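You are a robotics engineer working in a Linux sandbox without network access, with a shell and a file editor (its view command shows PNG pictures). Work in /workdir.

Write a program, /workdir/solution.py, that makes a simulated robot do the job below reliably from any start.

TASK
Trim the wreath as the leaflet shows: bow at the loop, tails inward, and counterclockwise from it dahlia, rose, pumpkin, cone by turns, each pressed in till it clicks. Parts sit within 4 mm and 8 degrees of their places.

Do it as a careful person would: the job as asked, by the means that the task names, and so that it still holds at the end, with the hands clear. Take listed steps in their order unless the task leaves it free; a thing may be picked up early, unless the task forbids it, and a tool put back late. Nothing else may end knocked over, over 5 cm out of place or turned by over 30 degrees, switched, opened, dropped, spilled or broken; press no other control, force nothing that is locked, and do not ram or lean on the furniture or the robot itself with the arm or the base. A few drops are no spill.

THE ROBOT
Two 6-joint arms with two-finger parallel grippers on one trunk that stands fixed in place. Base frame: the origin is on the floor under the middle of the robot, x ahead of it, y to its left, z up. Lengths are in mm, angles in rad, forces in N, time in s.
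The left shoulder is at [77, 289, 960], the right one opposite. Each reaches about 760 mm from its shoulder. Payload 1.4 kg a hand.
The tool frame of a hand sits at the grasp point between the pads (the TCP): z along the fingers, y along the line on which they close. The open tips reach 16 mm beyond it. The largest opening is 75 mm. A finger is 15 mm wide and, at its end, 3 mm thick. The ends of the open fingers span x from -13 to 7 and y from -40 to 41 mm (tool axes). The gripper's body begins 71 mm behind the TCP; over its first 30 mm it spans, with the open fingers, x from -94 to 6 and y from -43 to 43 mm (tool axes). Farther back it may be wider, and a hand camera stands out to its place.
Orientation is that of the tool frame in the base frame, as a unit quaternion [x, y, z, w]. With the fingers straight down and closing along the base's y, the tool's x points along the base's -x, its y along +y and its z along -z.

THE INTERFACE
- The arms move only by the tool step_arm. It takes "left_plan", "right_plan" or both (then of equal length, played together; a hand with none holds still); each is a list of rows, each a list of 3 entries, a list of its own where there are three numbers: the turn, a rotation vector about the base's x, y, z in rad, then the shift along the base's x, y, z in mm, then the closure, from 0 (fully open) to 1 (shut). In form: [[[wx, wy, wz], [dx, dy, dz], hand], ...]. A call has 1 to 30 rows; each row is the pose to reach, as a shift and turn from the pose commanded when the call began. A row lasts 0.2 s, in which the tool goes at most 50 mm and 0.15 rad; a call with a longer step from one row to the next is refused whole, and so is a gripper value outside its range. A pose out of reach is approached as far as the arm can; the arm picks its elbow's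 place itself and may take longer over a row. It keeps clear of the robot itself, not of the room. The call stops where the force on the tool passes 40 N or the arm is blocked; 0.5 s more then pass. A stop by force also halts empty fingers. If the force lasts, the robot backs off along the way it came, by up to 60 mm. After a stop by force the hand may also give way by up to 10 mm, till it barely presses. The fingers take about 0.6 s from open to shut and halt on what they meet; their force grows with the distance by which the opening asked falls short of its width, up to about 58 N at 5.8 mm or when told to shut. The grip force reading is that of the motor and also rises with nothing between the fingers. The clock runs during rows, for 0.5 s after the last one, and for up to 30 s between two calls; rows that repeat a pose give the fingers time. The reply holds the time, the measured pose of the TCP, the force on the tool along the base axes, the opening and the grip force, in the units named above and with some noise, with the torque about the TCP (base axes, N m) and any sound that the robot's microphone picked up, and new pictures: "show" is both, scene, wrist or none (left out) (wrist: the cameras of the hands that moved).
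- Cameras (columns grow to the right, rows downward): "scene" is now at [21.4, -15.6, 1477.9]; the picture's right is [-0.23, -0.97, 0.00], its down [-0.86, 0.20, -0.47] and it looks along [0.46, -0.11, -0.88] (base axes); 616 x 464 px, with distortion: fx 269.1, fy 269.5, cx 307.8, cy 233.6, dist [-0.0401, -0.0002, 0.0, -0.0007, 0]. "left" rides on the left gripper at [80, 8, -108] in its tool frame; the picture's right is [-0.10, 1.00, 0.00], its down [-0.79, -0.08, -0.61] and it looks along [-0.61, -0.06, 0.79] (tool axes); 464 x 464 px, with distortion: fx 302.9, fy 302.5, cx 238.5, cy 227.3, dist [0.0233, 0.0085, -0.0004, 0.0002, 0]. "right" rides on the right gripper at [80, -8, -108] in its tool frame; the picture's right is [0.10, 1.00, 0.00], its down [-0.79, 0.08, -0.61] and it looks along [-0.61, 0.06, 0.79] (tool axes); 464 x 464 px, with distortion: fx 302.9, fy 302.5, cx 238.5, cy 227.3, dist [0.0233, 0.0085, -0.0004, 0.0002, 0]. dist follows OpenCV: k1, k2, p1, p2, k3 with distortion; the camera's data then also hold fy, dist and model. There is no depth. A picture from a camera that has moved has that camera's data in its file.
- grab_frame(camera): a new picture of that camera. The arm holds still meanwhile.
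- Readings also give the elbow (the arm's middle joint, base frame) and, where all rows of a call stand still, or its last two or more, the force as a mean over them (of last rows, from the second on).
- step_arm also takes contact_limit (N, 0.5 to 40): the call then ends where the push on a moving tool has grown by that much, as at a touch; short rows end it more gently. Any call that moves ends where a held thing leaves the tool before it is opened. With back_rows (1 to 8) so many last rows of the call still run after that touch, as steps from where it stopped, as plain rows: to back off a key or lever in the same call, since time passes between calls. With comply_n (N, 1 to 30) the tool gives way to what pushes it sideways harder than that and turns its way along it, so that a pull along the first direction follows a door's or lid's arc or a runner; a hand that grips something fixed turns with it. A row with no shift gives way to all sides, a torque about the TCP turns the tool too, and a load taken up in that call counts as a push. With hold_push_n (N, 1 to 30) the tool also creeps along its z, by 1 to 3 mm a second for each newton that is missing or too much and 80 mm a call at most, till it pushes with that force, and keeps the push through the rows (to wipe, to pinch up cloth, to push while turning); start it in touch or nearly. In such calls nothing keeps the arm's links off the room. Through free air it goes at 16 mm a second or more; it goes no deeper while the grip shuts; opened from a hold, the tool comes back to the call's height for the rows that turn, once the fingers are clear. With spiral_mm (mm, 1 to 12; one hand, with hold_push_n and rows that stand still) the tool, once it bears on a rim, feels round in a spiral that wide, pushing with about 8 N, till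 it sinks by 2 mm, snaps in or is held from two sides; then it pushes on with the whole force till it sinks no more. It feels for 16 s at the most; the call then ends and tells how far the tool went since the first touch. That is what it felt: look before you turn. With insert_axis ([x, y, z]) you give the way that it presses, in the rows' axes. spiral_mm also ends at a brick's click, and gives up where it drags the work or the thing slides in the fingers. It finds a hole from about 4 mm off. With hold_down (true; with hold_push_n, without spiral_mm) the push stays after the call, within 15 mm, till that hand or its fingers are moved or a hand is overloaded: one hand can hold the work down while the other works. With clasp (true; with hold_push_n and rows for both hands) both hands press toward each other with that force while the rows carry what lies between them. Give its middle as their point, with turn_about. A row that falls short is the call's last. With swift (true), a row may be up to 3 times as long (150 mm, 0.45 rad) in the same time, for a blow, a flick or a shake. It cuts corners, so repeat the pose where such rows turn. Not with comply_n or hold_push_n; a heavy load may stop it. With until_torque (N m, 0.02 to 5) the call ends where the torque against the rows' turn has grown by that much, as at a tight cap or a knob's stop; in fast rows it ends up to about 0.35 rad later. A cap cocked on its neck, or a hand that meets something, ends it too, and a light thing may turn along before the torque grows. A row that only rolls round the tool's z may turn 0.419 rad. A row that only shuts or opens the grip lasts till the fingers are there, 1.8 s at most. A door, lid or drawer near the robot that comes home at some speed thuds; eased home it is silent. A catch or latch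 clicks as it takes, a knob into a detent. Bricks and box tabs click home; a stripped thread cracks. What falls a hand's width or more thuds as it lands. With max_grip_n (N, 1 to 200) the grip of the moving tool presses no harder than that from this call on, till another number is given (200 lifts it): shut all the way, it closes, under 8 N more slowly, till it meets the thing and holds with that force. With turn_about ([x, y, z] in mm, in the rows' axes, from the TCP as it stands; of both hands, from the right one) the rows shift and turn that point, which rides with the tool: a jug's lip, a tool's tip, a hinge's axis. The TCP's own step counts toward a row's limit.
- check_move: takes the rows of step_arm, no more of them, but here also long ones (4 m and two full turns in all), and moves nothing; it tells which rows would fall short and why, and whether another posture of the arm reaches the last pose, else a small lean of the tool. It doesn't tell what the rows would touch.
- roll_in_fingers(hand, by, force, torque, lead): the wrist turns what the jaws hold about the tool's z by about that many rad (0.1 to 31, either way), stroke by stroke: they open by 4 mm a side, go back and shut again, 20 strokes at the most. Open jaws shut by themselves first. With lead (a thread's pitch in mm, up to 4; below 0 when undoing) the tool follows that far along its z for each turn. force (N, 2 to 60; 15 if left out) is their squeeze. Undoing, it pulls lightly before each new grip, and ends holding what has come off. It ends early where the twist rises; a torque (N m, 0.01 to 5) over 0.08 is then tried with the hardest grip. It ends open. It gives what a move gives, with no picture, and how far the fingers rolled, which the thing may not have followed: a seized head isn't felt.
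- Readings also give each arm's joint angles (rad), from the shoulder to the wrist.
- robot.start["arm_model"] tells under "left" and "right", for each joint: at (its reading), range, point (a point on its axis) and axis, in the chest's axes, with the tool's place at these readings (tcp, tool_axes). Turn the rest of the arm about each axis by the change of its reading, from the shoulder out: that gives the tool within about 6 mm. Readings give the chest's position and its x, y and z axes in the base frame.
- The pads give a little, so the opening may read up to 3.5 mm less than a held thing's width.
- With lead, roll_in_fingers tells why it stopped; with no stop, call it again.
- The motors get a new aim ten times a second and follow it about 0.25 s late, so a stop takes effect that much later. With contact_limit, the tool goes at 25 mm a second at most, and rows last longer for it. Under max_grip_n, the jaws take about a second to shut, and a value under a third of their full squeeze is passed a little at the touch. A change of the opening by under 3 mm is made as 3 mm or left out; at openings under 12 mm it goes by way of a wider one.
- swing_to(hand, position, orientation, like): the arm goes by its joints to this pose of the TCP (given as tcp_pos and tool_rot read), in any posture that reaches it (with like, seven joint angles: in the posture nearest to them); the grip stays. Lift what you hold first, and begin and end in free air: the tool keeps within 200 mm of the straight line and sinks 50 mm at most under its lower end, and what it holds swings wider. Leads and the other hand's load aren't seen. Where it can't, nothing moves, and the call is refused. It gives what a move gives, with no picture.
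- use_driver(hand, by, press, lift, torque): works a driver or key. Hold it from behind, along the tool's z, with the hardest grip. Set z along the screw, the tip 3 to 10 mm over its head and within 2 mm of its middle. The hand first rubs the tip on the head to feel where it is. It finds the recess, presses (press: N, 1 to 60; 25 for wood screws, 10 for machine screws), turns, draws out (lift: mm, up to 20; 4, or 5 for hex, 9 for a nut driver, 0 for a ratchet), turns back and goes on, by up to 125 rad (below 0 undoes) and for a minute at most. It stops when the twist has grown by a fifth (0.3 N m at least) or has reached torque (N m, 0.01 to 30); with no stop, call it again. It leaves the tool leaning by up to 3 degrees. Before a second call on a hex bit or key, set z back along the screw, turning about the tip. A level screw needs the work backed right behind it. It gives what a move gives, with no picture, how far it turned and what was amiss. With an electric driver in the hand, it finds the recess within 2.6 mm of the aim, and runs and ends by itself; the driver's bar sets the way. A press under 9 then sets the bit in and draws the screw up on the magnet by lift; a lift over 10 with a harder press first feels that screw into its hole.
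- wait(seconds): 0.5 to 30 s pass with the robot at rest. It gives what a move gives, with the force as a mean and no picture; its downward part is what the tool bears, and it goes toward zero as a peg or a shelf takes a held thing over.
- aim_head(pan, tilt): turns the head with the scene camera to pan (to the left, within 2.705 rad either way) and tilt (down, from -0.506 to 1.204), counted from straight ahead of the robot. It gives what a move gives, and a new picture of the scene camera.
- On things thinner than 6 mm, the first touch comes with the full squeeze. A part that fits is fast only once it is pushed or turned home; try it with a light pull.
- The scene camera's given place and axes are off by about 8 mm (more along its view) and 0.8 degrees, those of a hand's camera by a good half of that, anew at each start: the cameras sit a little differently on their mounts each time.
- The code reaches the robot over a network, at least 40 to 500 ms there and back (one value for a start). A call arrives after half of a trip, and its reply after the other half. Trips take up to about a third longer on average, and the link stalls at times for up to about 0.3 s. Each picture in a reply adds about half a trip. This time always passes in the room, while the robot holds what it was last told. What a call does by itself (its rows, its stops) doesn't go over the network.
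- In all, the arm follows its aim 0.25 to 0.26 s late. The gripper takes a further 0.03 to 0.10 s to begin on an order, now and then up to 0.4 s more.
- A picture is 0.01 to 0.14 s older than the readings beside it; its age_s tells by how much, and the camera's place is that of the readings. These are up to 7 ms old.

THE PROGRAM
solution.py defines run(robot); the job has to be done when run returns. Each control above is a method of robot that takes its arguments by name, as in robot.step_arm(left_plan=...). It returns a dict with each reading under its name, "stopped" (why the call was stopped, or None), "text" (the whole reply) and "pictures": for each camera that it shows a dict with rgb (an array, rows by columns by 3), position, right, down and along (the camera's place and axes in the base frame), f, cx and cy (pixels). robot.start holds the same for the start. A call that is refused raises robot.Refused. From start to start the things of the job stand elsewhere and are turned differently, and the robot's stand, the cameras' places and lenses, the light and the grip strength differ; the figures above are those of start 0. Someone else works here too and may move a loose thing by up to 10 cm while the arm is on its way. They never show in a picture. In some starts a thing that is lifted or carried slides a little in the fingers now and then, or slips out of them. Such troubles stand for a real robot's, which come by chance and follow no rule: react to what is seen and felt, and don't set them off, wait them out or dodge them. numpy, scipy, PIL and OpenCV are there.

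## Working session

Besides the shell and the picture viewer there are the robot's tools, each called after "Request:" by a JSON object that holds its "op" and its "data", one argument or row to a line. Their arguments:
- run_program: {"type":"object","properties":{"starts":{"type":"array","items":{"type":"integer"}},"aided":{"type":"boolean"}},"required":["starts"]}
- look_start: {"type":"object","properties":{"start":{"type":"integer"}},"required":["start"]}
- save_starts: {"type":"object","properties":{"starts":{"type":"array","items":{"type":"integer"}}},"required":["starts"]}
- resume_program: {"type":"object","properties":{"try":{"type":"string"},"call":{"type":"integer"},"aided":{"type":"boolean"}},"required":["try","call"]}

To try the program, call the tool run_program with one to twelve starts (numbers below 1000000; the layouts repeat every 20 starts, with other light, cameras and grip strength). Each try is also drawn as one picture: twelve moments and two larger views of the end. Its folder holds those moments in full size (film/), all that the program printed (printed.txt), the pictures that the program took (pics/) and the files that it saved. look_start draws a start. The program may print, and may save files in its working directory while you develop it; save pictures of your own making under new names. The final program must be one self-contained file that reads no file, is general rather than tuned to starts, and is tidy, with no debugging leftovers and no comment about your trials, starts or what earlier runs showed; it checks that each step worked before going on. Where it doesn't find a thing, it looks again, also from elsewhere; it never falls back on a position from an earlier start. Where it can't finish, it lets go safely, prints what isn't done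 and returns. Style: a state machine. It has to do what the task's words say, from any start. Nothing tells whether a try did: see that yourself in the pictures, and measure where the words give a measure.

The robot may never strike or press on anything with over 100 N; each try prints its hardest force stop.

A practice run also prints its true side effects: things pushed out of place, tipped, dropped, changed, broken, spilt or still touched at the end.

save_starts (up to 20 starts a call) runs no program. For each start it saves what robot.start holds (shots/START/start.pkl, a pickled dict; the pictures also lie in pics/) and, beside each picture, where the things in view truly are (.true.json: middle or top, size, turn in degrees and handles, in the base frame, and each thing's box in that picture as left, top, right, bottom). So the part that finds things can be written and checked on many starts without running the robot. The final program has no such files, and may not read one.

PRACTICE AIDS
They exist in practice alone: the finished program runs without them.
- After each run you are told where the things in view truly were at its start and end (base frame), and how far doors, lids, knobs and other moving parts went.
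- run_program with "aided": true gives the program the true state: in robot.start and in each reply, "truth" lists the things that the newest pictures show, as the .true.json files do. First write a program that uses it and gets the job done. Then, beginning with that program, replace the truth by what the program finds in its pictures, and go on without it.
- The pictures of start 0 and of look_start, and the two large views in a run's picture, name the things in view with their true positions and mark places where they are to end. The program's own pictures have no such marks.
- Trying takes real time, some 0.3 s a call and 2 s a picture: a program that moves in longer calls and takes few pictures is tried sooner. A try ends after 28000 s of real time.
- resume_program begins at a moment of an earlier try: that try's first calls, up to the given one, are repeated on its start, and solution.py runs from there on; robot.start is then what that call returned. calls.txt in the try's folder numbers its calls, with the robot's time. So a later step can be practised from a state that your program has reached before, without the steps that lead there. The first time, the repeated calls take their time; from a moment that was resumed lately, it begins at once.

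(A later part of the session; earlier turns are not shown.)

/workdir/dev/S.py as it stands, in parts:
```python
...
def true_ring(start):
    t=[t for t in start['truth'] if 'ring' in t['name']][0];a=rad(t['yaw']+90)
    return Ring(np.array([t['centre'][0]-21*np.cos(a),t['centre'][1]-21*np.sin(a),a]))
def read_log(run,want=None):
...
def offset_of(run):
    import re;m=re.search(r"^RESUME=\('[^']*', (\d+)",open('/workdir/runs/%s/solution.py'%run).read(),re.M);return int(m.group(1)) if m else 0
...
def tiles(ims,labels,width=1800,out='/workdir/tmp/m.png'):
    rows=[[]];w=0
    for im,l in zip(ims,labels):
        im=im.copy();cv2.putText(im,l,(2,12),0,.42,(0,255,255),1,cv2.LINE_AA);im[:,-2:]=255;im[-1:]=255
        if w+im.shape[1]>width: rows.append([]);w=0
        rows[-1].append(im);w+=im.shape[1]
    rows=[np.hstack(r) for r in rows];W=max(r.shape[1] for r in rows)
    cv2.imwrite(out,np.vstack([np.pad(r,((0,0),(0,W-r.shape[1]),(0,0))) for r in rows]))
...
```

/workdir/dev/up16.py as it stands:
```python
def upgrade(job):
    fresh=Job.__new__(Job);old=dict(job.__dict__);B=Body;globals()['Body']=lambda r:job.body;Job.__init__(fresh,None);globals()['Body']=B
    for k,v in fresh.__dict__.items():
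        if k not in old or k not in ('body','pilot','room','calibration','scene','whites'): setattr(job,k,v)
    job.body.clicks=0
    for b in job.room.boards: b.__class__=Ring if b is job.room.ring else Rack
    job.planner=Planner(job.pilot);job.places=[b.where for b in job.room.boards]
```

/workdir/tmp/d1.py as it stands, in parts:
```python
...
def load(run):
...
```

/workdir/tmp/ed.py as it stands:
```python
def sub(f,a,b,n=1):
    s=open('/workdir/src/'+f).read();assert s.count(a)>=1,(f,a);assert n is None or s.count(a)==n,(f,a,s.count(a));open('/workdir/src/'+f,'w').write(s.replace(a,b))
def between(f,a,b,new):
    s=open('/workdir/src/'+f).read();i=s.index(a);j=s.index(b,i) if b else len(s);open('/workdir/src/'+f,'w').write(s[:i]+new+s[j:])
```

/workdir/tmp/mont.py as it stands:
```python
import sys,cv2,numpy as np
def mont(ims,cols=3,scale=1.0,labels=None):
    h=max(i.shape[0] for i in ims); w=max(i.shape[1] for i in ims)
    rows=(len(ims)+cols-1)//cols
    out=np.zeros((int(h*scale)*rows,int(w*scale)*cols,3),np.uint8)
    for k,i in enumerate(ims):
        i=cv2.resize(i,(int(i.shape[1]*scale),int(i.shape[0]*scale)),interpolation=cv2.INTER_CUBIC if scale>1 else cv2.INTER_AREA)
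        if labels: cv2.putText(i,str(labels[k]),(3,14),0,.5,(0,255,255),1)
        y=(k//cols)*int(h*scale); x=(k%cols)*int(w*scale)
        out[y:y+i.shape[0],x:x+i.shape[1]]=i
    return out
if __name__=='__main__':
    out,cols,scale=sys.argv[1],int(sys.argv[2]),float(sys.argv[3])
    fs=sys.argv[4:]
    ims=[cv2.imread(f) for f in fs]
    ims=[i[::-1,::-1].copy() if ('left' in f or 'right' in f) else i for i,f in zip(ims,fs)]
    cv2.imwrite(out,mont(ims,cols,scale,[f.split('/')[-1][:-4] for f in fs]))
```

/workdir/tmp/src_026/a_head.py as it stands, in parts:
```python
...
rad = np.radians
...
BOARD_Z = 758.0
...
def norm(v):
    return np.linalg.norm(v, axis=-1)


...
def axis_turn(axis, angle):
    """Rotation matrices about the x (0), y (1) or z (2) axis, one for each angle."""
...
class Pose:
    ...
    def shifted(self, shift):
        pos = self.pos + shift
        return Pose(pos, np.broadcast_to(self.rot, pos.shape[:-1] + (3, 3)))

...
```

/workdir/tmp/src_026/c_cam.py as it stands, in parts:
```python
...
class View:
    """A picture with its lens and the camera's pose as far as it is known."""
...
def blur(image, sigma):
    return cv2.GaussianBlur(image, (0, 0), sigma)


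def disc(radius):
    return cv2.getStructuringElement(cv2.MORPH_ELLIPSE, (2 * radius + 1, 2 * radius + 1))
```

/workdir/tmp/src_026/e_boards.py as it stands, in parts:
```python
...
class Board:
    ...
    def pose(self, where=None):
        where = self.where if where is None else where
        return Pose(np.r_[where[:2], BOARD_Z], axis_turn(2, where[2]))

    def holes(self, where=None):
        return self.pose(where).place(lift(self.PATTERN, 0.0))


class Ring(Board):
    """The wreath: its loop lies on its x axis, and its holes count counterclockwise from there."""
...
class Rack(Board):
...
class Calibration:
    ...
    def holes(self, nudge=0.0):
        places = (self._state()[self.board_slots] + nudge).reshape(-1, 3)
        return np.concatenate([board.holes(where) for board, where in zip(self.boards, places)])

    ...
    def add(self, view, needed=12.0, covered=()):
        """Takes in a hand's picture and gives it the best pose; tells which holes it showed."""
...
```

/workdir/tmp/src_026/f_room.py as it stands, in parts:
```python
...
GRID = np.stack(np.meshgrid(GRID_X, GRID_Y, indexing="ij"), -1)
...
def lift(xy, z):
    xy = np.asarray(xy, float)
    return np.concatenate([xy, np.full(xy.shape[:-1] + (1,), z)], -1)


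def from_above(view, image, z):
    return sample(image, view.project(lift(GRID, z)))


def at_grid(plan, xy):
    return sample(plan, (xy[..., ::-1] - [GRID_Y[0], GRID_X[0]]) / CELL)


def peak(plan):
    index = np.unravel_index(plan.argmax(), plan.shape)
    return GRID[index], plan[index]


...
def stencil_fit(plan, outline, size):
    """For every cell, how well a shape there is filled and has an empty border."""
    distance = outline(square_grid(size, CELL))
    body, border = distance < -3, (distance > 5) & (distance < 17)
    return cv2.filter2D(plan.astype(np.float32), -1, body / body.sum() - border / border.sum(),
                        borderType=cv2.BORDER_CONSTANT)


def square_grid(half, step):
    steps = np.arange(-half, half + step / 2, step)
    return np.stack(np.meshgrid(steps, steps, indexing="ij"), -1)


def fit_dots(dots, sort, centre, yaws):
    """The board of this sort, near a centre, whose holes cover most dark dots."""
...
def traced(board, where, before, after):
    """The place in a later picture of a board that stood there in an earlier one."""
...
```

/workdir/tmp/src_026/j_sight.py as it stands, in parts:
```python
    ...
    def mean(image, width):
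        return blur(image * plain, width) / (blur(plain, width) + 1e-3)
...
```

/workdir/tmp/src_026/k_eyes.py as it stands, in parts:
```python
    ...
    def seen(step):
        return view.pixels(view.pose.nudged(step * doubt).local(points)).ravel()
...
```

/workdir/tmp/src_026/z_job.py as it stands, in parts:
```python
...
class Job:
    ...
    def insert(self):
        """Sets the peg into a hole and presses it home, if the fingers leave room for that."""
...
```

View /workdir/runs/026_start29/film.png

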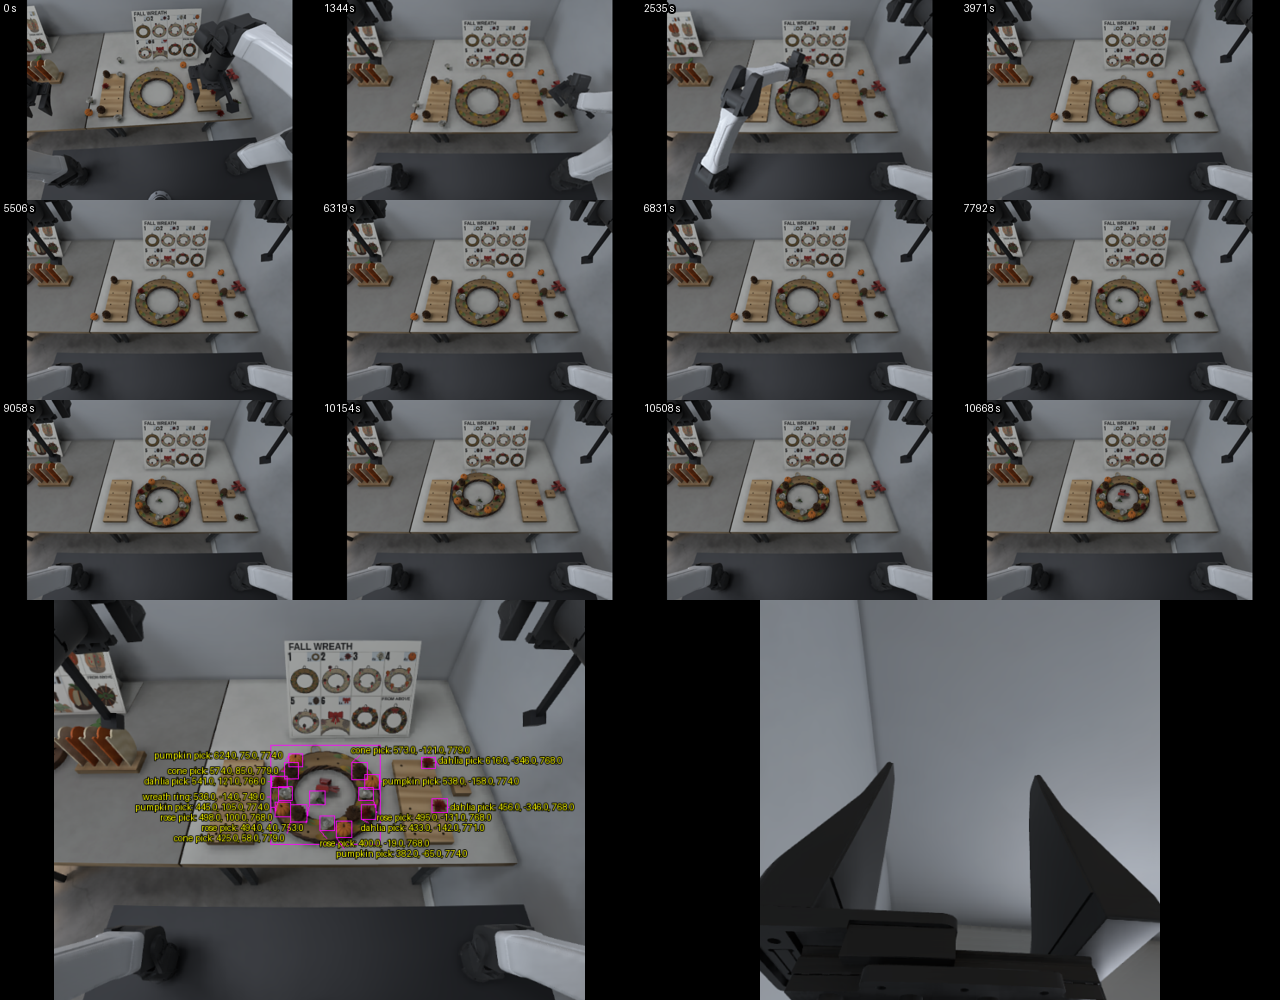

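```bash
cd /workdir && cat src/f_room.py; cat src/c_cam.py | sed -n 1,63p
```

```text
# ---------------------------------------------------------------- the table, from the head's picture

CELL = 2.0
GRID_X, GRID_Y = np.arange(120.0, 1000.0, CELL), np.arange(-760.0, 760.0, CELL)
GRID = np.stack(np.meshgrid(GRID_X, GRID_Y, indexing="ij"), -1)
BLOCK_HALF = np.array([28.0, 28.0, 13.0])
LEAFLET_WIDTH, LEAFLET_RISE = 420.0, np.array([148.0, 0.0, 265.0])


def lift(xy, z):
    xy = np.asarray(xy, float)
    return np.concatenate([xy, np.full(xy.shape[:-1] + (1,), z)], -1)


def from_above(view, image, z):
    return sample(image, view.project(lift(GRID, z)))


def at_grid(plan, xy):
    return sample(plan, (xy[..., ::-1] - [GRID_Y[0], GRID_X[0]]) / CELL)


def peak(plan):
    index = np.unravel_index(plan.argmax(), plan.shape)
    return GRID[index], plan[index]


def disc_mean(plan, radius):
    kernel = disc(int(radius / CELL)).astype(np.float32)
    return cv2.filter2D(plan.astype(np.float32), -1, kernel / kernel.sum())


def box_distance(local, half):
    beyond = np.abs(local) - half
    return norm(np.maximum(beyond, 0)) + np.minimum(beyond.max(-1), 0)


def in_plan(where, xy):
    """Points of the table's plane in the axes of a thing at (x, y, yaw)."""
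    return (xy - where[:2]) @ axis_turn(2, where[2])[:2, :2]


def stencil_fit(plan, outline, size):
    """For every cell, how well a shape there is filled and has an empty border."""
    distance = outline(square_grid(size, CELL))
    body, border = distance < -3, (distance > 5) & (distance < 17)
    return cv2.filter2D(plan.astype(np.float32), -1, body / body.sum() - border / border.sum(),
                        borderType=cv2.BORDER_CONSTANT)


def square_grid(half, step):
    steps = np.arange(-half, half + step / 2, step)
    return np.stack(np.meshgrid(steps, steps, indexing="ij"), -1)


def fit_dots(dots, sort, centre, yaws):
    """The board of this sort, near a centre, whose holes cover most dark dots."""
    shifts = centre + square_grid(12.0, 1.5).reshape(-1, 2)
    patterns = sort.PATTERN @ np.swapaxes(axis_turn(2, yaws)[:, :2, :2], 1, 2)
    scores = at_grid(dots, shifts[:, None, None] + patterns).mean(-1)
    shift, yaw = np.unravel_index(scores.argmax(), scores.shape)
    return sort(np.r_[shifts[shift], yaws[yaw]])


def traced(board, where, before, after):
    """The place in a later picture of a board that stood there in an earlier one."""
    def patch(view, xy):
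        return sample(blur(np.log(np.float32(view.rgb) + 10), 0.8), view.project(lift(where[:2] + xy, BOARD_Z)))
    near, shifts = square_grid(200.0, 4.0), square_grid(120.0, 4.0)
    scene, best = patch(after, square_grid(320.0, 4.0)), (np.inf, where)
    for yaw in rad(np.arange(-40.0, 40.1, 2.0)):
        mask = np.float32(board.outline(near @ axis_turn(2, where[2] + yaw)[:2, :2]) < 10)
        misfit = cv2.matchTemplate(scene, patch(before, near @ axis_turn(2, yaw)[:2, :2]), cv2.TM_SQDIFF, mask=mask)
        if misfit.min() / mask.sum() < best[0]:
            best = (misfit.min() / mask.sum(), where + np.r_[shifts.reshape(-1, 2)[misfit.argmin()], yaw])
    return best[1]


def find_leaflet(view, ring):
    """The middle of the leaflet's foot and its yaw, from the four edges of the slanted sheet."""
    light = np.log(blur(view.rgb.astype(np.float32).mean(2), 0.7) + 5)
    along, across = np.linspace(0.03, 0.97, 16)[:, None], np.array([0.0, LEAFLET_WIDTH, 0.0])
    edges = [((along - 0.5) * across, -unit(LEAFLET_RISE)), ((along - 0.5) * across + LEAFLET_RISE, unit(LEAFLET_RISE)),
             (along * LEAFLET_RISE + across / 2, unit(across)), (along * LEAFLET_RISE - across / 2, -unit(across))]
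    feet = ring.where[:2] + np.array(list(itertools.product(np.arange(170.0, 380, 5), np.arange(-220.0, 220, 5))))
    best = (-np.inf, None)
    for yaw in rad(np.arange(-22.0, 22.1, 2)):
        sheets = Pose(lift(feet, TABLE_Z), axis_turn(2, yaw))
        steps = [sample(light, view.project(sheets.place(points - 5 * out)))
                 - sample(light, view.project(sheets.place(points + 5 * out))) for points, out in edges]
        scores = np.clip(np.concatenate(steps, 1), -0.2, 0.2).mean(1)
        if scores.max() > best[0]:
            best = (scores.max(), np.r_[feet[scores.argmax()], yaw])
    return best[1]


def find_block(top, wood, strip):
    """The place of the bow's block on a strip of the table; where it doesn't show, the bow hides it."""
    red, green, blue = np.moveaxis(top, 2, 0)
    orange = cv2.dilate(np.uint8((green < 0.66 * red) & (blue < 0.7 * green) & (red > 0.55)), disc(3)) > 0
    fits = stencil_fit(wood & strip & ~orange, lambda xy: box_distance(xy, BLOCK_HALF[:2]), 46)
    place, fit = peak(fits * (disc_mean(strip, 24) > 0.95))
    if fit < 0.25:
        place, _ = peak(disc_mean(strip & (green < 0.6 * red) & (blue > 0.75 * green), 40))
    return np.r_[place, 0.0]


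def strongest_step(profile, places, allowed):
    change = np.convolve(profile, np.r_[np.ones(6), -np.ones(6)], "same")
    return places[np.where(allowed, change, -np.inf).argmax()]


@dataclass
class Room:
    """The fixed things; block and leaflet are (x, y, yaw), wall is a y and front an x."""
    ring: Ring
    racks: list
    block: np.ndarray
    leaflet: np.ndarray
    wall: float
    front: float

    @property
    def boards(self):
        return [self.ring, *self.racks]

    @property
    def left(self):
        """How far to the left the job's things may lie."""
        return max([rack.where[1] for rack in self.racks] + [self.ring.where[1] + 260]) + 215


def find_room(view):
    """Finds the ring, the racks and the table's bounds; None if no ring is in the picture."""
    top = from_above(view, view.rgb, BOARD_Z).astype(np.float32) + 1
    middle = (np.abs(GRID[..., 0] - 560) < 240) & (np.abs(GRID[..., 1]) < 400)
    plain = top.max(2) < 1.3 * top.min(2)
    top /= np.median(top[middle & plain], 0) if (middle & plain).any() else top.mean()
    red, green, blue = np.moveaxis(top, 2, 0)
    centre, fit = peak(stencil_fit(blue < 0.8 * np.maximum(red, green), Ring.outline, 186))
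    if fit < 0.6:
        return None
    dots = np.clip(1 - red / cv2.morphologyEx(red, cv2.MORPH_CLOSE, disc(4)), 0, 0.5)
    wood = (blue < 0.75 * red) & (green > 0.66 * red) & (green < 0.92 * red) & (red > 0.55)
    dots = blur(dots * (blur(wood.astype(np.float32), 2.0) > 0.45), 0.8)
    ring = fit_dots(dots, Ring, centre, rad(np.arange(-180.0, 180)))
    wood &= norm(GRID - ring.where[:2]) > RING_OUTER + 8
    racks = []
    for side in HANDS.values():
        fits = stencil_fit(wood, Rack.outline, 166)
        centre, fit = peak(fits * (np.abs(side * (GRID[..., 1] - ring.where[1]) - 300) < 140))
        if fit > 0.45:
            racks.append(fit_dots(dots, Rack, centre, rad(np.arange(-8.0, 8.1))))
            wood &= Rack.outline(in_plan(racks[-1].where, GRID)) > 14
    right = min([rack.where[1] - RACK_HALF[1] for rack in racks] + [ring.where[1] - RING_OUTER])
    low = np.log(from_above(view, view.rgb, TABLE_Z).astype(np.float32) + 1)
    beside = low[np.abs(GRID_X - ring.where[0] - 100) < 220]
    warmth = np.percentile(beside[..., 0] - beside[..., 2], 20, 0)
    wall = strongest_step(warmth, GRID_Y, np.abs(GRID_Y - right + 190) < 110)
    before = low[:, np.abs(GRID_Y - ring.where[1]) < 330]
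    front = strongest_step(np.median(before[..., 2], 1), GRID_X,
                           (GRID_X > GRID_X[8]) & (GRID_X < ring.where[0] - RING_OUTER - 5))
    strip = (GRID[..., 0] > front + 15) & (GRID[..., 1] > wall) & (GRID[..., 1] < right)
    return Room(ring, racks, find_block(top, wood, strip), find_leaflet(view, ring), wall, front)
# ---------------------------------------------------------------- cameras

def given_pose(picture):
    u, _, v = np.linalg.svd(np.array([picture["right"], picture["down"], picture["along"]], float).T)
    return Pose(np.array(picture["position"], float), u @ v)


class View:
    """A picture with its lens and the camera's pose as far as it is known."""

    def __init__(self, camera, picture):
        self.camera = camera
        self.rgb = np.ascontiguousarray(picture["rgb"])
        self.focal = np.array([picture["f"], picture.get("fy", picture["f"])], float)
        self.centre = np.array([picture["cx"], picture["cy"]], float)
        self.dist = np.array(picture.get("dist", np.zeros(5)), float)
        self.pose = given_pose(picture)
        self.q = None

    def pixels(self, local):
        """Pixels of points given in the camera's axes; points behind it fall far outside."""
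        xy = local[..., :2] / np.maximum(local[..., 2:], 1e-3)
        xy = xy / np.maximum(norm(xy) / 2.0, 1.0)[..., None]
        x, y = xy[..., 0], xy[..., 1]
        k1, k2, p1, p2, k3 = self.dist
        r = x * x + y * y
        gain = 1 + r * (k1 + r * (k2 + r * k3))
        bent = np.stack([x * gain + 2 * p1 * x * y + p2 * (r + 2 * x * x),
                         y * gain + p1 * (r + 2 * y * y) + 2 * p2 * x * y], -1)
        return bent * self.focal + self.centre

    def project(self, points):
        return self.pixels((np.asarray(points, float) - self.pose.pos) @ self.pose.rot)

    def rays(self, pixels):
        matrix = np.array([[self.focal[0], 0, self.centre[0]], [0, self.focal[1], self.centre[1]], [0, 0, 1]])
        flat = cv2.undistortPoints(np.asarray(pixels, float).reshape(-1, 1, 2), matrix, self.dist)[:, 0]
        return unit(np.c_[flat, np.ones(len(flat))] @ self.pose.rot.T)

    def at_height(self, pixels, z):
        rays = self.rays(pixels)
        return self.pose.pos + rays * ((z - self.pose.pos[2]) / np.minimum(rays[:, 2], -1e-3))[:, None]

    def inside(self, pixels, border=0):
        return ((pixels >= border) & (pixels <= np.array(self.rgb.shape[1::-1]) - 1 - border)).all(-1)


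def sample(image, pixels, outside=0.0):
    """An image's values at pixels of any shape, interpolated."""
    flat = np.asarray(pixels, np.float32).reshape(-1, 2)
    padded = np.zeros((-(-len(flat) // 512) * 512, 2), np.float32)
    padded[:len(flat)] = flat
    values = cv2.remap(image, padded.reshape(-1, 512, 2), None, cv2.INTER_LINEAR,
                       borderMode=cv2.BORDER_CONSTANT, borderValue=(outside,) * 4)
    return values.reshape((-1,) + image.shape[2:])[:len(flat)].reshape(np.shape(pixels)[:-1] + image.shape[2:])


def blur(image, sigma):
    return cv2.GaussianBlur(image, (0, 0), sigma)


def disc(radius):
    return cv2.getStructuringElement(cv2.MORPH_ELLIPSE, (2 * radius + 1, 2 * radius + 1))
```

```bash
cd /workdir && ls runs/026_start29/pics | head
```

```text
000_left.json
000_left.png
000_right.json
000_right.png
000_scene.json
000_scene.png
004_scene.json
004_scene.png
010_left.json
010_left.png
```

```bash
cd /workdir; cat > tmp/y1.py <<'E'
import sys; sys.path.insert(0,'dev')
from S import *
ims=[];labs=[]
for run in sys.argv[1:]:
    L=read_log(run,want=range(8))
    v=[View('scene',r['pictures']['scene']) for n,k,r in L[:8] if n=='aim_head'][0]
    tr=true_ring(L[0][2])
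    top=from_above(v,v.rgb,BOARD_Z).astype(np.float32)
    i=int((tr.where[0]-120)/2);j=int((tr.where[1]+760)/2)
    c=top[max(i-130,0):i+130,j-210:j+210][::-1,::-1,::-1]
    c=cv2.resize(np.uint8(np.clip(c/np.percentile(c,99)*255,0,255)),None,fx=2,fy=2,interpolation=cv2.INTER_CUBIC)
    ims.append(c);labs.append(run)
tiles(ims,labs)
E
python3 tmp/y1.py 026_start29 025_start9 026_start20 026_start53
```

```text
(no output)
```

View /workdir/tmp/m.png

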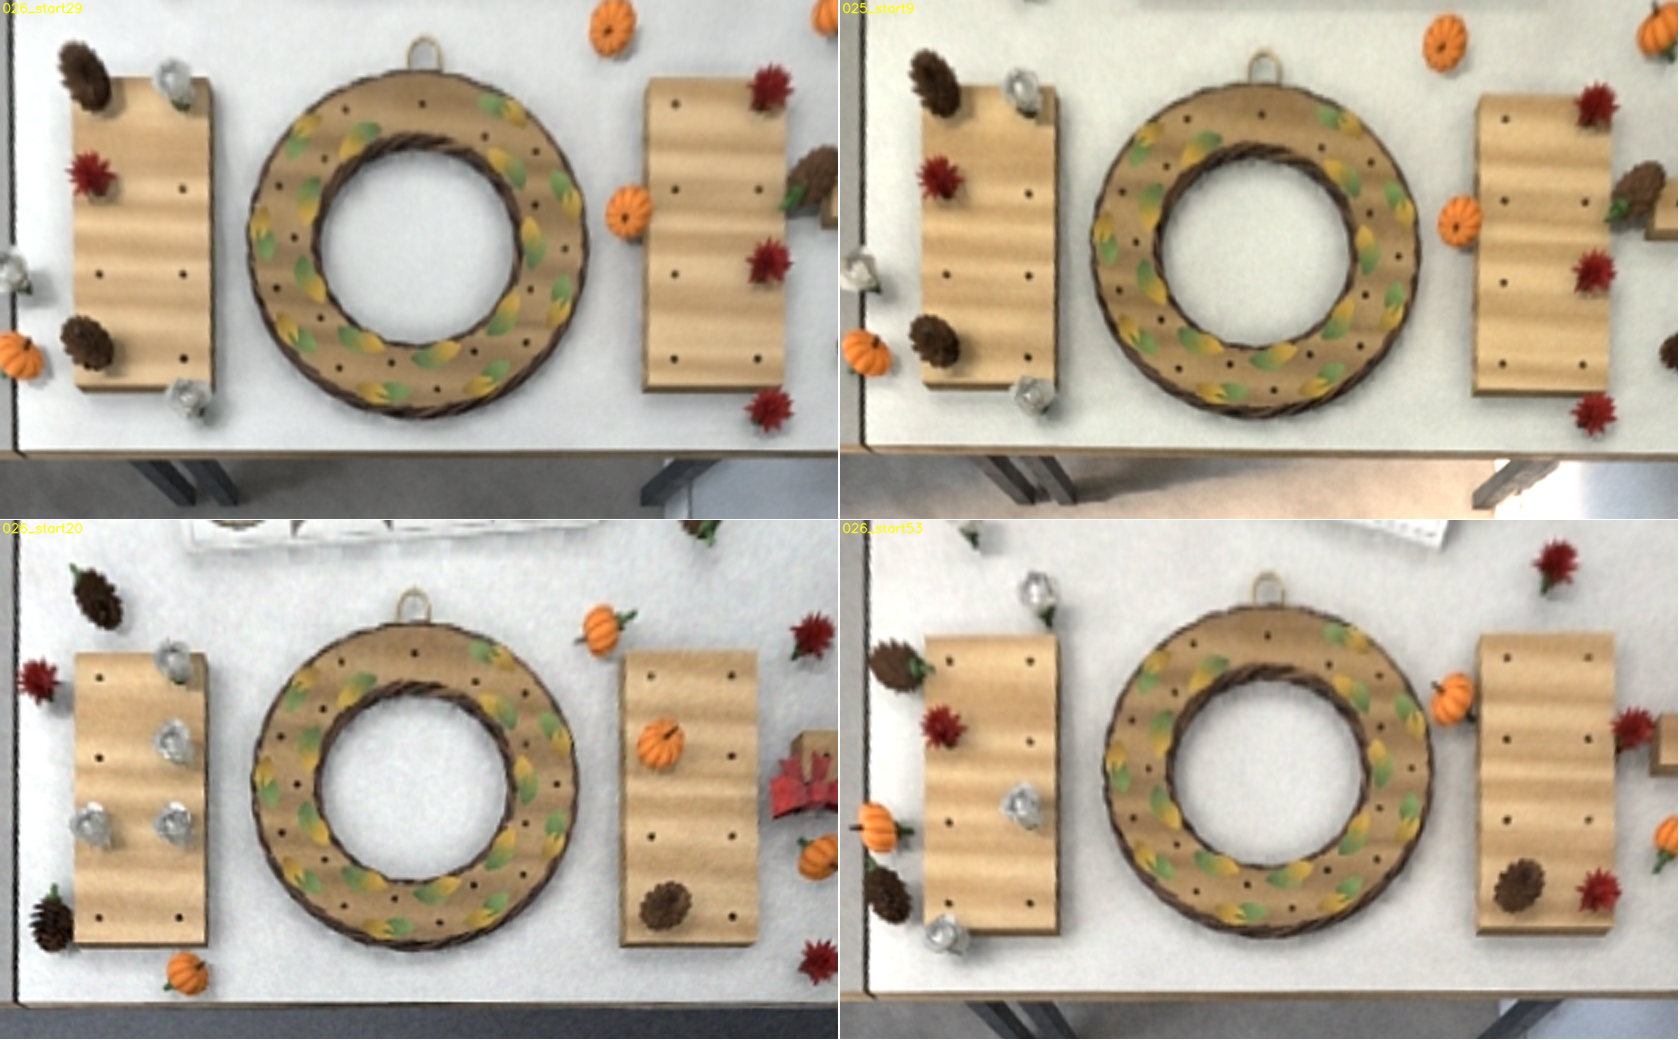

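```bash
cd /workdir && cat > tmp/y2.py <<'E'
import sys; sys.path.insert(0,'dev')
from S import *
D=[]
for p in sorted(glob.glob('runs/0*/log.pk')):
    run=p.split('/')[1]
    f=open(p,'rb');L=[]
    try:
        for i in range(10): L.append(pickle.load(f))
    except Exception: pass
    if not L or not L[0][2].get('truth'): continue
    a=[r for n,k,r in L if n=='aim_head']
    if not a or offset_of(run): continue
    pic=dict(a[0]['pictures']['scene']);pic['rgb']=cv2.imdecode(pic['rgb'],1)
    try: tr=true_ring(L[0][2]).where
    except Exception: continue
    D.append((run,pic,tr,L[0][2]['truth']))
print(len(D));pickle.dump(D,open('tmp/scenes.pk','wb'))
E
python3 tmp/y2.py; cat > tmp/y3.py <<'E'
import sys; sys.path.insert(0,'dev')
from S import *
D=pickle.load(open('tmp/scenes.pk','rb'));seen=set()
for run,pic,tr,T in D:
    st=run.split('start')[1]
    if st in seen: continue
    seen.add(st)
    view=View('scene',pic)
    top = from_above(view, view.rgb, BOARD_Z).astype(np.float32) + 1
    middle = (np.abs(GRID[..., 0] - 560) < 240) & (np.abs(GRID[..., 1]) < 400)
    plain = top.max(2) < 1.3 * top.min(2)
    top /= np.median(top[middle & plain], 0)
    red, green, blue = np.moveaxis(top, 2, 0)
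    centre, fit = peak(stencil_fit(blue < 0.8 * np.maximum(red, green), Ring.outline, 186))
    dots = np.clip(1 - red / cv2.morphologyEx(red, cv2.MORPH_CLOSE, disc(4)), 0, 0.5)
    wood = (blue < 0.75 * red) & (green > 0.66 * red) & (green < 0.92 * red) & (red > 0.55)
    dots = blur(dots * (blur(wood.astype(np.float32), 2.0) > 0.45), 0.8)
    yaws=rad(np.arange(-180.,180));shifts = centre + square_grid(12.0, 1.5).reshape(-1, 2)
    S=np.array([at_grid(dots, shifts[:, None, None] + s*Ring.PATTERN @ np.swapaxes(axis_turn(2, yaws)[:, :2, :2], 1, 2)).mean(-1).max(0) for s in np.arange(.95,1.051,.01)])
    near=np.abs((yaws-tr[2]+np.pi)%(2*np.pi)-np.pi)<rad(10)
    # loop
    yel=np.log(red/blue);a=rad(np.arange(-100,101,20.))
    loop=np.c_[183+14*np.cos(a),14*np.sin(a)];rots=np.swapaxes(axis_turn(2, yaws)[:, :2, :2], 1, 2)
    ridge=np.clip(1-blue/cv2.morphologyEx(blue,cv2.MORPH_CLOSE,disc(4)),0,.3)
    sc=.95+.01*S.max(1).argmax()
    Lp=at_grid(ridge,centre+square_grid(4.,2.).reshape(-1,1,1,2)+sc*loop@rots).mean(-1).max(0)
    print(run,'fit %.2f plain %.3f/%.3f  scaled %.3f/%.3f scale %.2f loop %.2f/%.2f'%(fit,S[5][near].max(),S[5][~near].max(),S[:,near].max(),S[:,~near].max(),sc,Lp[near].max(),Lp[~near].max()),centre-tr[:2])
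E
python3 tmp/y3.py
```

```text
67
016_start0 fit 0.94 plain 0.214/0.205  scaled 0.331/0.293 scale 0.97 loop 0.16/0.03 [-8.  8.]
016_start1 fit 0.99 plain 0.392/0.327  scaled 0.392/0.327 scale 1.00 loop 0.15/0.20 [-0.   -5.37]
016_start2 fit 0.98 plain 0.367/0.315  scaled 0.375/0.322 scale 0.99 loop 0.16/0.11 [-17.12  -9.2 ]
016_start3 fit 0.97 plain 0.354/0.301  scaled 0.354/0.301 scale 1.00 loop 0.14/0.21 [4. 6.]
016_start4 fit 1.00 plain 0.327/0.279  scaled 0.360/0.306 scale 1.01 loop 0.16/0.06 [  8.8  -11.08]
016_start5 fit 0.99 plain 0.361/0.312  scaled 0.362/0.312 scale 0.99 loop 0.22/0.04 [-10. -14.]
016_start6 fit 0.99 plain 0.411/0.340  scaled 0.411/0.340 scale 1.00 loop 0.25/0.19 [-11.   1.]
016_start7 fit 0.97 plain 0.354/0.302  scaled 0.354/0.302 scale 1.00 loop 0.20/0.23 [ 1. -9.]
016_start8 fit 0.95 plain 0.309/0.287  scaled 0.394/0.342 scale 0.98 loop 0.18/0.16 [-9.03  7.1 ]
016_start9 fit 1.00 plain 0.332/0.295  scaled 0.370/0.322 scale 1.01 loop 0.24/0.18 [6.99 3.27]
019_start19 fit 1.00 plain 0.350/0.302  scaled 0.386/0.326 scale 1.01 loop 0.19/0.15 [  4.01 -11.27]
020_start10 fit 1.00 plain 0.395/0.340  scaled 0.409/0.347 scale 1.01 loop 0.20/0.15 [-1.01 16.73]
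020_start11 fit 0.95 plain 0.252/0.227  scaled 0.360/0.313 scale 0.98 loop 0.18/0.05 [-16.   8.]
020_start12 fit 0.99 plain 0.364/0.317  scaled 0.364/0.317 scale 1.00 loop 0.15/0.04 [4.   6.37]
020_start13 fit 0.98 plain 0.269/0.246  scaled 0.367/0.324 scale 1.02 loop 0.17/0.21 [ 4. -2.]
020_start14 fit 1.00 plain 0.349/0.311  scaled 0.366/0.321 scale 1.01 loop 0.16/0.12 [ 5.   12.37]
020_start15 fit 0.98 plain 0.333/0.296  scaled 0.372/0.327 scale 0.99 loop 0.17/0.19 [-12.03  -5.1 ]
024_start16 fit 1.00 plain 0.398/0.333  scaled 0.412/0.349 scale 1.01 loop 0.21/0.05 [ 7.97 -5.1 ]
024_start17 fit 0.99 plain 0.307/0.267  scaled 0.307/0.267 scale 1.00 loop 0.11/0.09 [8.95 4.54]
025_start18 fit 0.97 plain 0.314/0.278  scaled 0.314/0.279 scale 1.00 loop 0.12/0.18 [5.97 7.1 ]
025_start25 fit 0.98 plain 0.375/0.314  scaled 0.411/0.339 scale 0.99 loop 0.17/0.03 [-8.  2.]
025_start30 fit 0.98 plain 0.291/0.257  scaled 0.300/0.262 scale 0.99 loop 0.06/0.14 [-19.01   2.73]
025_start33 fit 0.91 plain 0.212/0.203  scaled 0.345/0.298 scale 0.97 loop 0.20/0.23 [-22.  -4.]
025_start34 fit 1.00 plain 0.415/0.353  scaled 0.415/0.353 scale 1.00 loop 0.18/0.14 [3.   4.37]
026_start20 fit 0.99 plain 0.415/0.340  scaled 0.415/0.340 scale 1.00 loop 0.23/0.03 [-6.  4.]
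026_start21 fit 0.94 plain 0.288/0.249  scaled 0.387/0.335 scale 0.98 loop 0.15/0.20 [-6.    0.63]
026_start23 fit 0.96 plain 0.324/0.287  scaled 0.333/0.297 scale 0.99 loop 0.13/0.23 [14.  0.]
026_start26 fit 1.00 plain 0.276/0.258  scaled 0.335/0.305 scale 1.02 loop 0.11/0.18 [1. 3.]
026_start28 fit 0.98 plain 0.379/0.326  scaled 0.379/0.326 scale 1.00 loop 0.15/0.15 [-13.03   3.1 ]
026_start29 fit 0.92 plain 0.116/0.118  scaled 0.368/0.315 scale 1.05 loop 0.21/0.19 [12.99  1.27]
026_start32 fit 1.00 plain 0.328/0.291  scaled 0.364/0.306 scale 1.01 loop 0.13/0.03 [6.   6.37]
026_start37 fit 1.00 plain 0.267/0.233  scaled 0.267/0.233 scale 1.00 loop 0.09/0.05 [-1.05  6.54]
026_start38 fit 0.98 plain 0.341/0.302  scaled 0.364/0.318 scale 1.01 loop 0.20/0.21 [9.97 7.1 ]
026_start50 fit 0.91 plain 0.123/0.122  scaled 0.264/0.238 scale 0.97 loop 0.10/0.15 [-13.01  18.73]
026_start53 fit 0.98 plain 0.324/0.276  scaled 0.349/0.295 scale 1.01 loop 0.16/0.21 [ 8. -8.]
026_start54 fit 1.00 plain 0.392/0.336  scaled 0.397/0.341 scale 1.01 loop 0.18/0.11 [-7.   -1.63]
```

```bash
cd /workdir && python3 - <<'E'
import sys; sys.path.insert(0,'tmp')
from ed import sub, between
between('src/f_room.py','def fit_dots(','def traced(','''def fit_dots(dots, pattern, centre, yaws):
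    """The x, y and yaw, near a centre, at which a pattern of holes covers most dark dots, and how well it does."""
    shifts = centre + square_grid(12.0, 1.5).reshape(-1, 2)
    scores = at_grid(dots, shifts[:, None, None] + pattern @ np.swapaxes(axis_turn(2, yaws)[:, :2, :2], 1, 2)).mean(-1)
    shift, yaw = np.unravel_index(scores.argmax(), scores.shape)
    return np.r_[shifts[shift], yaws[yaw]], scores.max()


''')
between('src/f_room.py','def find_room(','    wood &= norm(GRID','''def table_plans(view):
    """The table's colours from above, where it is wood, the dark dots in that, and the ring's middle or None."""
    top = from_above(view, view.rgb, BOARD_Z).astype(np.float32) + 1
    middle = (np.abs(GRID[..., 0] - 560) < 240) & (np.abs(GRID[..., 1]) < 400)
    plain = top.max(2) < 1.3 * top.min(2)
    top /= np.median(top[middle & plain], 0) if (middle & plain).any() else top.mean()
    red, green, blue = np.moveaxis(top, 2, 0)
    centre, fit = peak(stencil_fit(blue < 0.8 * np.maximum(red, green), Ring.outline, 186))
    dots = np.clip(1 - red / cv2.morphologyEx(red, cv2.MORPH_CLOSE, disc(4)), 0, 0.5)
    wood = (blue < 0.75 * red) & (green > 0.66 * red) & (green < 0.92 * red) & (red > 0.55)
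    return top, wood, blur(dots * (blur(wood.astype(np.float32), 2.0) > 0.45), 0.8), centre if fit > 0.5 else None


def scaled_pose(view):
    """The head camera's pose, moved along its line to the ring till the ring's holes have their true spacing."""
    _, _, dots, centre = table_plans(view)
    if centre is None:
        return view.pose
    scale = max(np.arange(0.92, 1.081, 0.008), key=lambda size: fit_dots(dots, size * Ring.PATTERN, centre, YAWS)[1])
    return view.pose.shifted((1 / scale - 1) * (view.pose.pos - lift(centre, BOARD_Z)))


def find_room(view):
    """Finds the ring, the racks and the table's bounds; None if no ring is in the picture."""
    top, wood, dots, centre = table_plans(view)
    if centre is None:
        return None
    ring = Ring(fit_dots(dots, Ring.PATTERN, centre, YAWS)[0])
''')
sub('src/f_room.py',"racks.append(fit_dots(dots, Rack, centre, rad(np.arange(-8.0, 8.1))))","racks.append(Rack(fit_dots(dots, Rack.PATTERN, centre, rad(np.arange(-8.0, 8.1)))[0]))")
sub('src/f_room.py',"BLOCK_HALF = ","YAWS = rad(np.arange(-180.0, 180.0))\nBLOCK_HALF = ")
E
grep -n "def shifted" -A3 src/a_head.py; sed -n '/^def find_room/,$p' src/f_room.py
cat > tmp/y4.py <<'E'
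import sys; sys.path.insert(0,'dev')
from S import *
D=pickle.load(open('tmp/scenes.pk','rb'));seen=set()
for run,pic,tr,T in D:
    st=run.split('start')[1]
    if st in seen: continue
    seen.add(st)
    v=View('scene',pic);t=time.time();p=v.pose.pos;v.pose=scaled_pose(v);R=find_room(v)
    _,_,dots,c=table_plans(v)
    print(run,'%.0f'%norm(v.pose.pos-p),((R.ring.where-tr)*[1,1,57.3]).round(1),[((r.where-np.r_[R.ring.where[:2],0])*[1,1,57.3]).round(0).tolist() for r in R.racks],'dots',[round(float(at_grid(dots,b.holes()[:,:2]).mean()),2) for b in R.boards],'%.1fs'%(time.time()-t))
E
python3 tmp/y4.py
```

```text
98:    def shifted(self, shift):
99-        pos = self.pos + shift
100-        return Pose(pos, np.broadcast_to(self.rot, pos.shape[:-1] + (3, 3)))
101-
def find_room(view):
    """Finds the ring, the racks and the table's bounds; None if no ring is in the picture."""
    top = from_above(view, view.rgb, BOARD_Z).astype(np.float32) + 1
    middle = (np.abs(GRID[..., 0] - 560) < 240) & (np.abs(GRID[..., 1]) < 400)
    plain = top.max(2) < 1.3 * top.min(2)
    top /= np.median(top[middle & plain], 0) if (middle & plain).any() else top.mean()
    red, green, blue = np.moveaxis(top, 2, 0)
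    centre, fit = peak(stencil_fit(blue < 0.8 * np.maximum(red, green), Ring.outline, 186))
    if fit < 0.6:
        return None
    dots = np.clip(1 - red / cv2.morphologyEx(red, cv2.MORPH_CLOSE, disc(4)), 0, 0.5)
    wood = (blue < 0.75 * red) & (green > 0.66 * red) & (green < 0.92 * red) & (red > 0.55)
    dots = blur(dots * (blur(wood.astype(np.float32), 2.0) > 0.45), 0.8)
    ring = fit_dots(dots, Ring, centre, rad(np.arange(-180.0, 180)))
    wood &= norm(GRID - ring.where[:2]) > RING_OUTER + 8
    racks = []
    for side in HANDS.values():
        fits = stencil_fit(wood, Rack.outline, 166)
        centre, fit = peak(fits * (np.abs(side * (GRID[..., 1] - ring.where[1]) - 300) < 140))
        if fit > 0.45:
            racks.append(fit_dots(dots, Rack, centre, rad(np.arange(-8.0, 8.1))))
            wood &= Rack.outline(in_plan(racks[-1].where, GRID)) > 14
    right = min([rack.where[1] - RACK_HALF[1] for rack in racks] + [ring.where[1] - RING_OUTER])
    low = np.log(from_above(view, view.rgb, TABLE_Z).astype(np.float32) + 1)
    beside = low[np.abs(GRID_X - ring.where[0] - 100) < 220]
    warmth = np.percentile(beside[..., 0] - beside[..., 2], 20, 0)
    wall = strongest_step(warmth, GRID_Y, np.abs(GRID_Y - right + 190) < 110)
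    before = low[:, np.abs(GRID_Y - ring.where[1]) < 330]
    front = strongest_step(np.median(before[..., 2], 1), GRID_X,
                           (GRID_X > GRID_X[8]) & (GRID_X < ring.where[0] - RING_OUTER - 5))
    strip = (GRID[..., 0] > front + 15) & (GRID[..., 1] > wall) & (GRID[..., 1] < right)
    return Room(ring, racks, find_block(top, wood, strip), find_leaflet(view, ring), wall, front)Traceback (most recent call last):
  File "<stdin>", line 3, in <module>
  File "/workdir/tmp/ed.py", line 4, in between
    s=open('/workdir/src/'+f).read();i=s.index(a);j=s.index(b,i) if b else len(s);open('/workdir/src/'+f,'w').write(s[:i]+new+s[j:])
      ~~~~^^^^^^^^^^^^^^^^^^^
FileNotFoundError: [Errno 2] No such file or directory: '/workdir/src/src/f_room.py'
Traceback (most recent call last):
  File "/workdir/tmp/y4.py", line 8, in <module>
    v=View('scene',pic);t=time.time();p=v.pose.pos;v.pose=scaled_pose(v);R=find_room(v)
                                                          ^^^^^^^^^^^
NameError: name 'scaled_pose' is not defined. Did you mean: 'trued_pose'?
```

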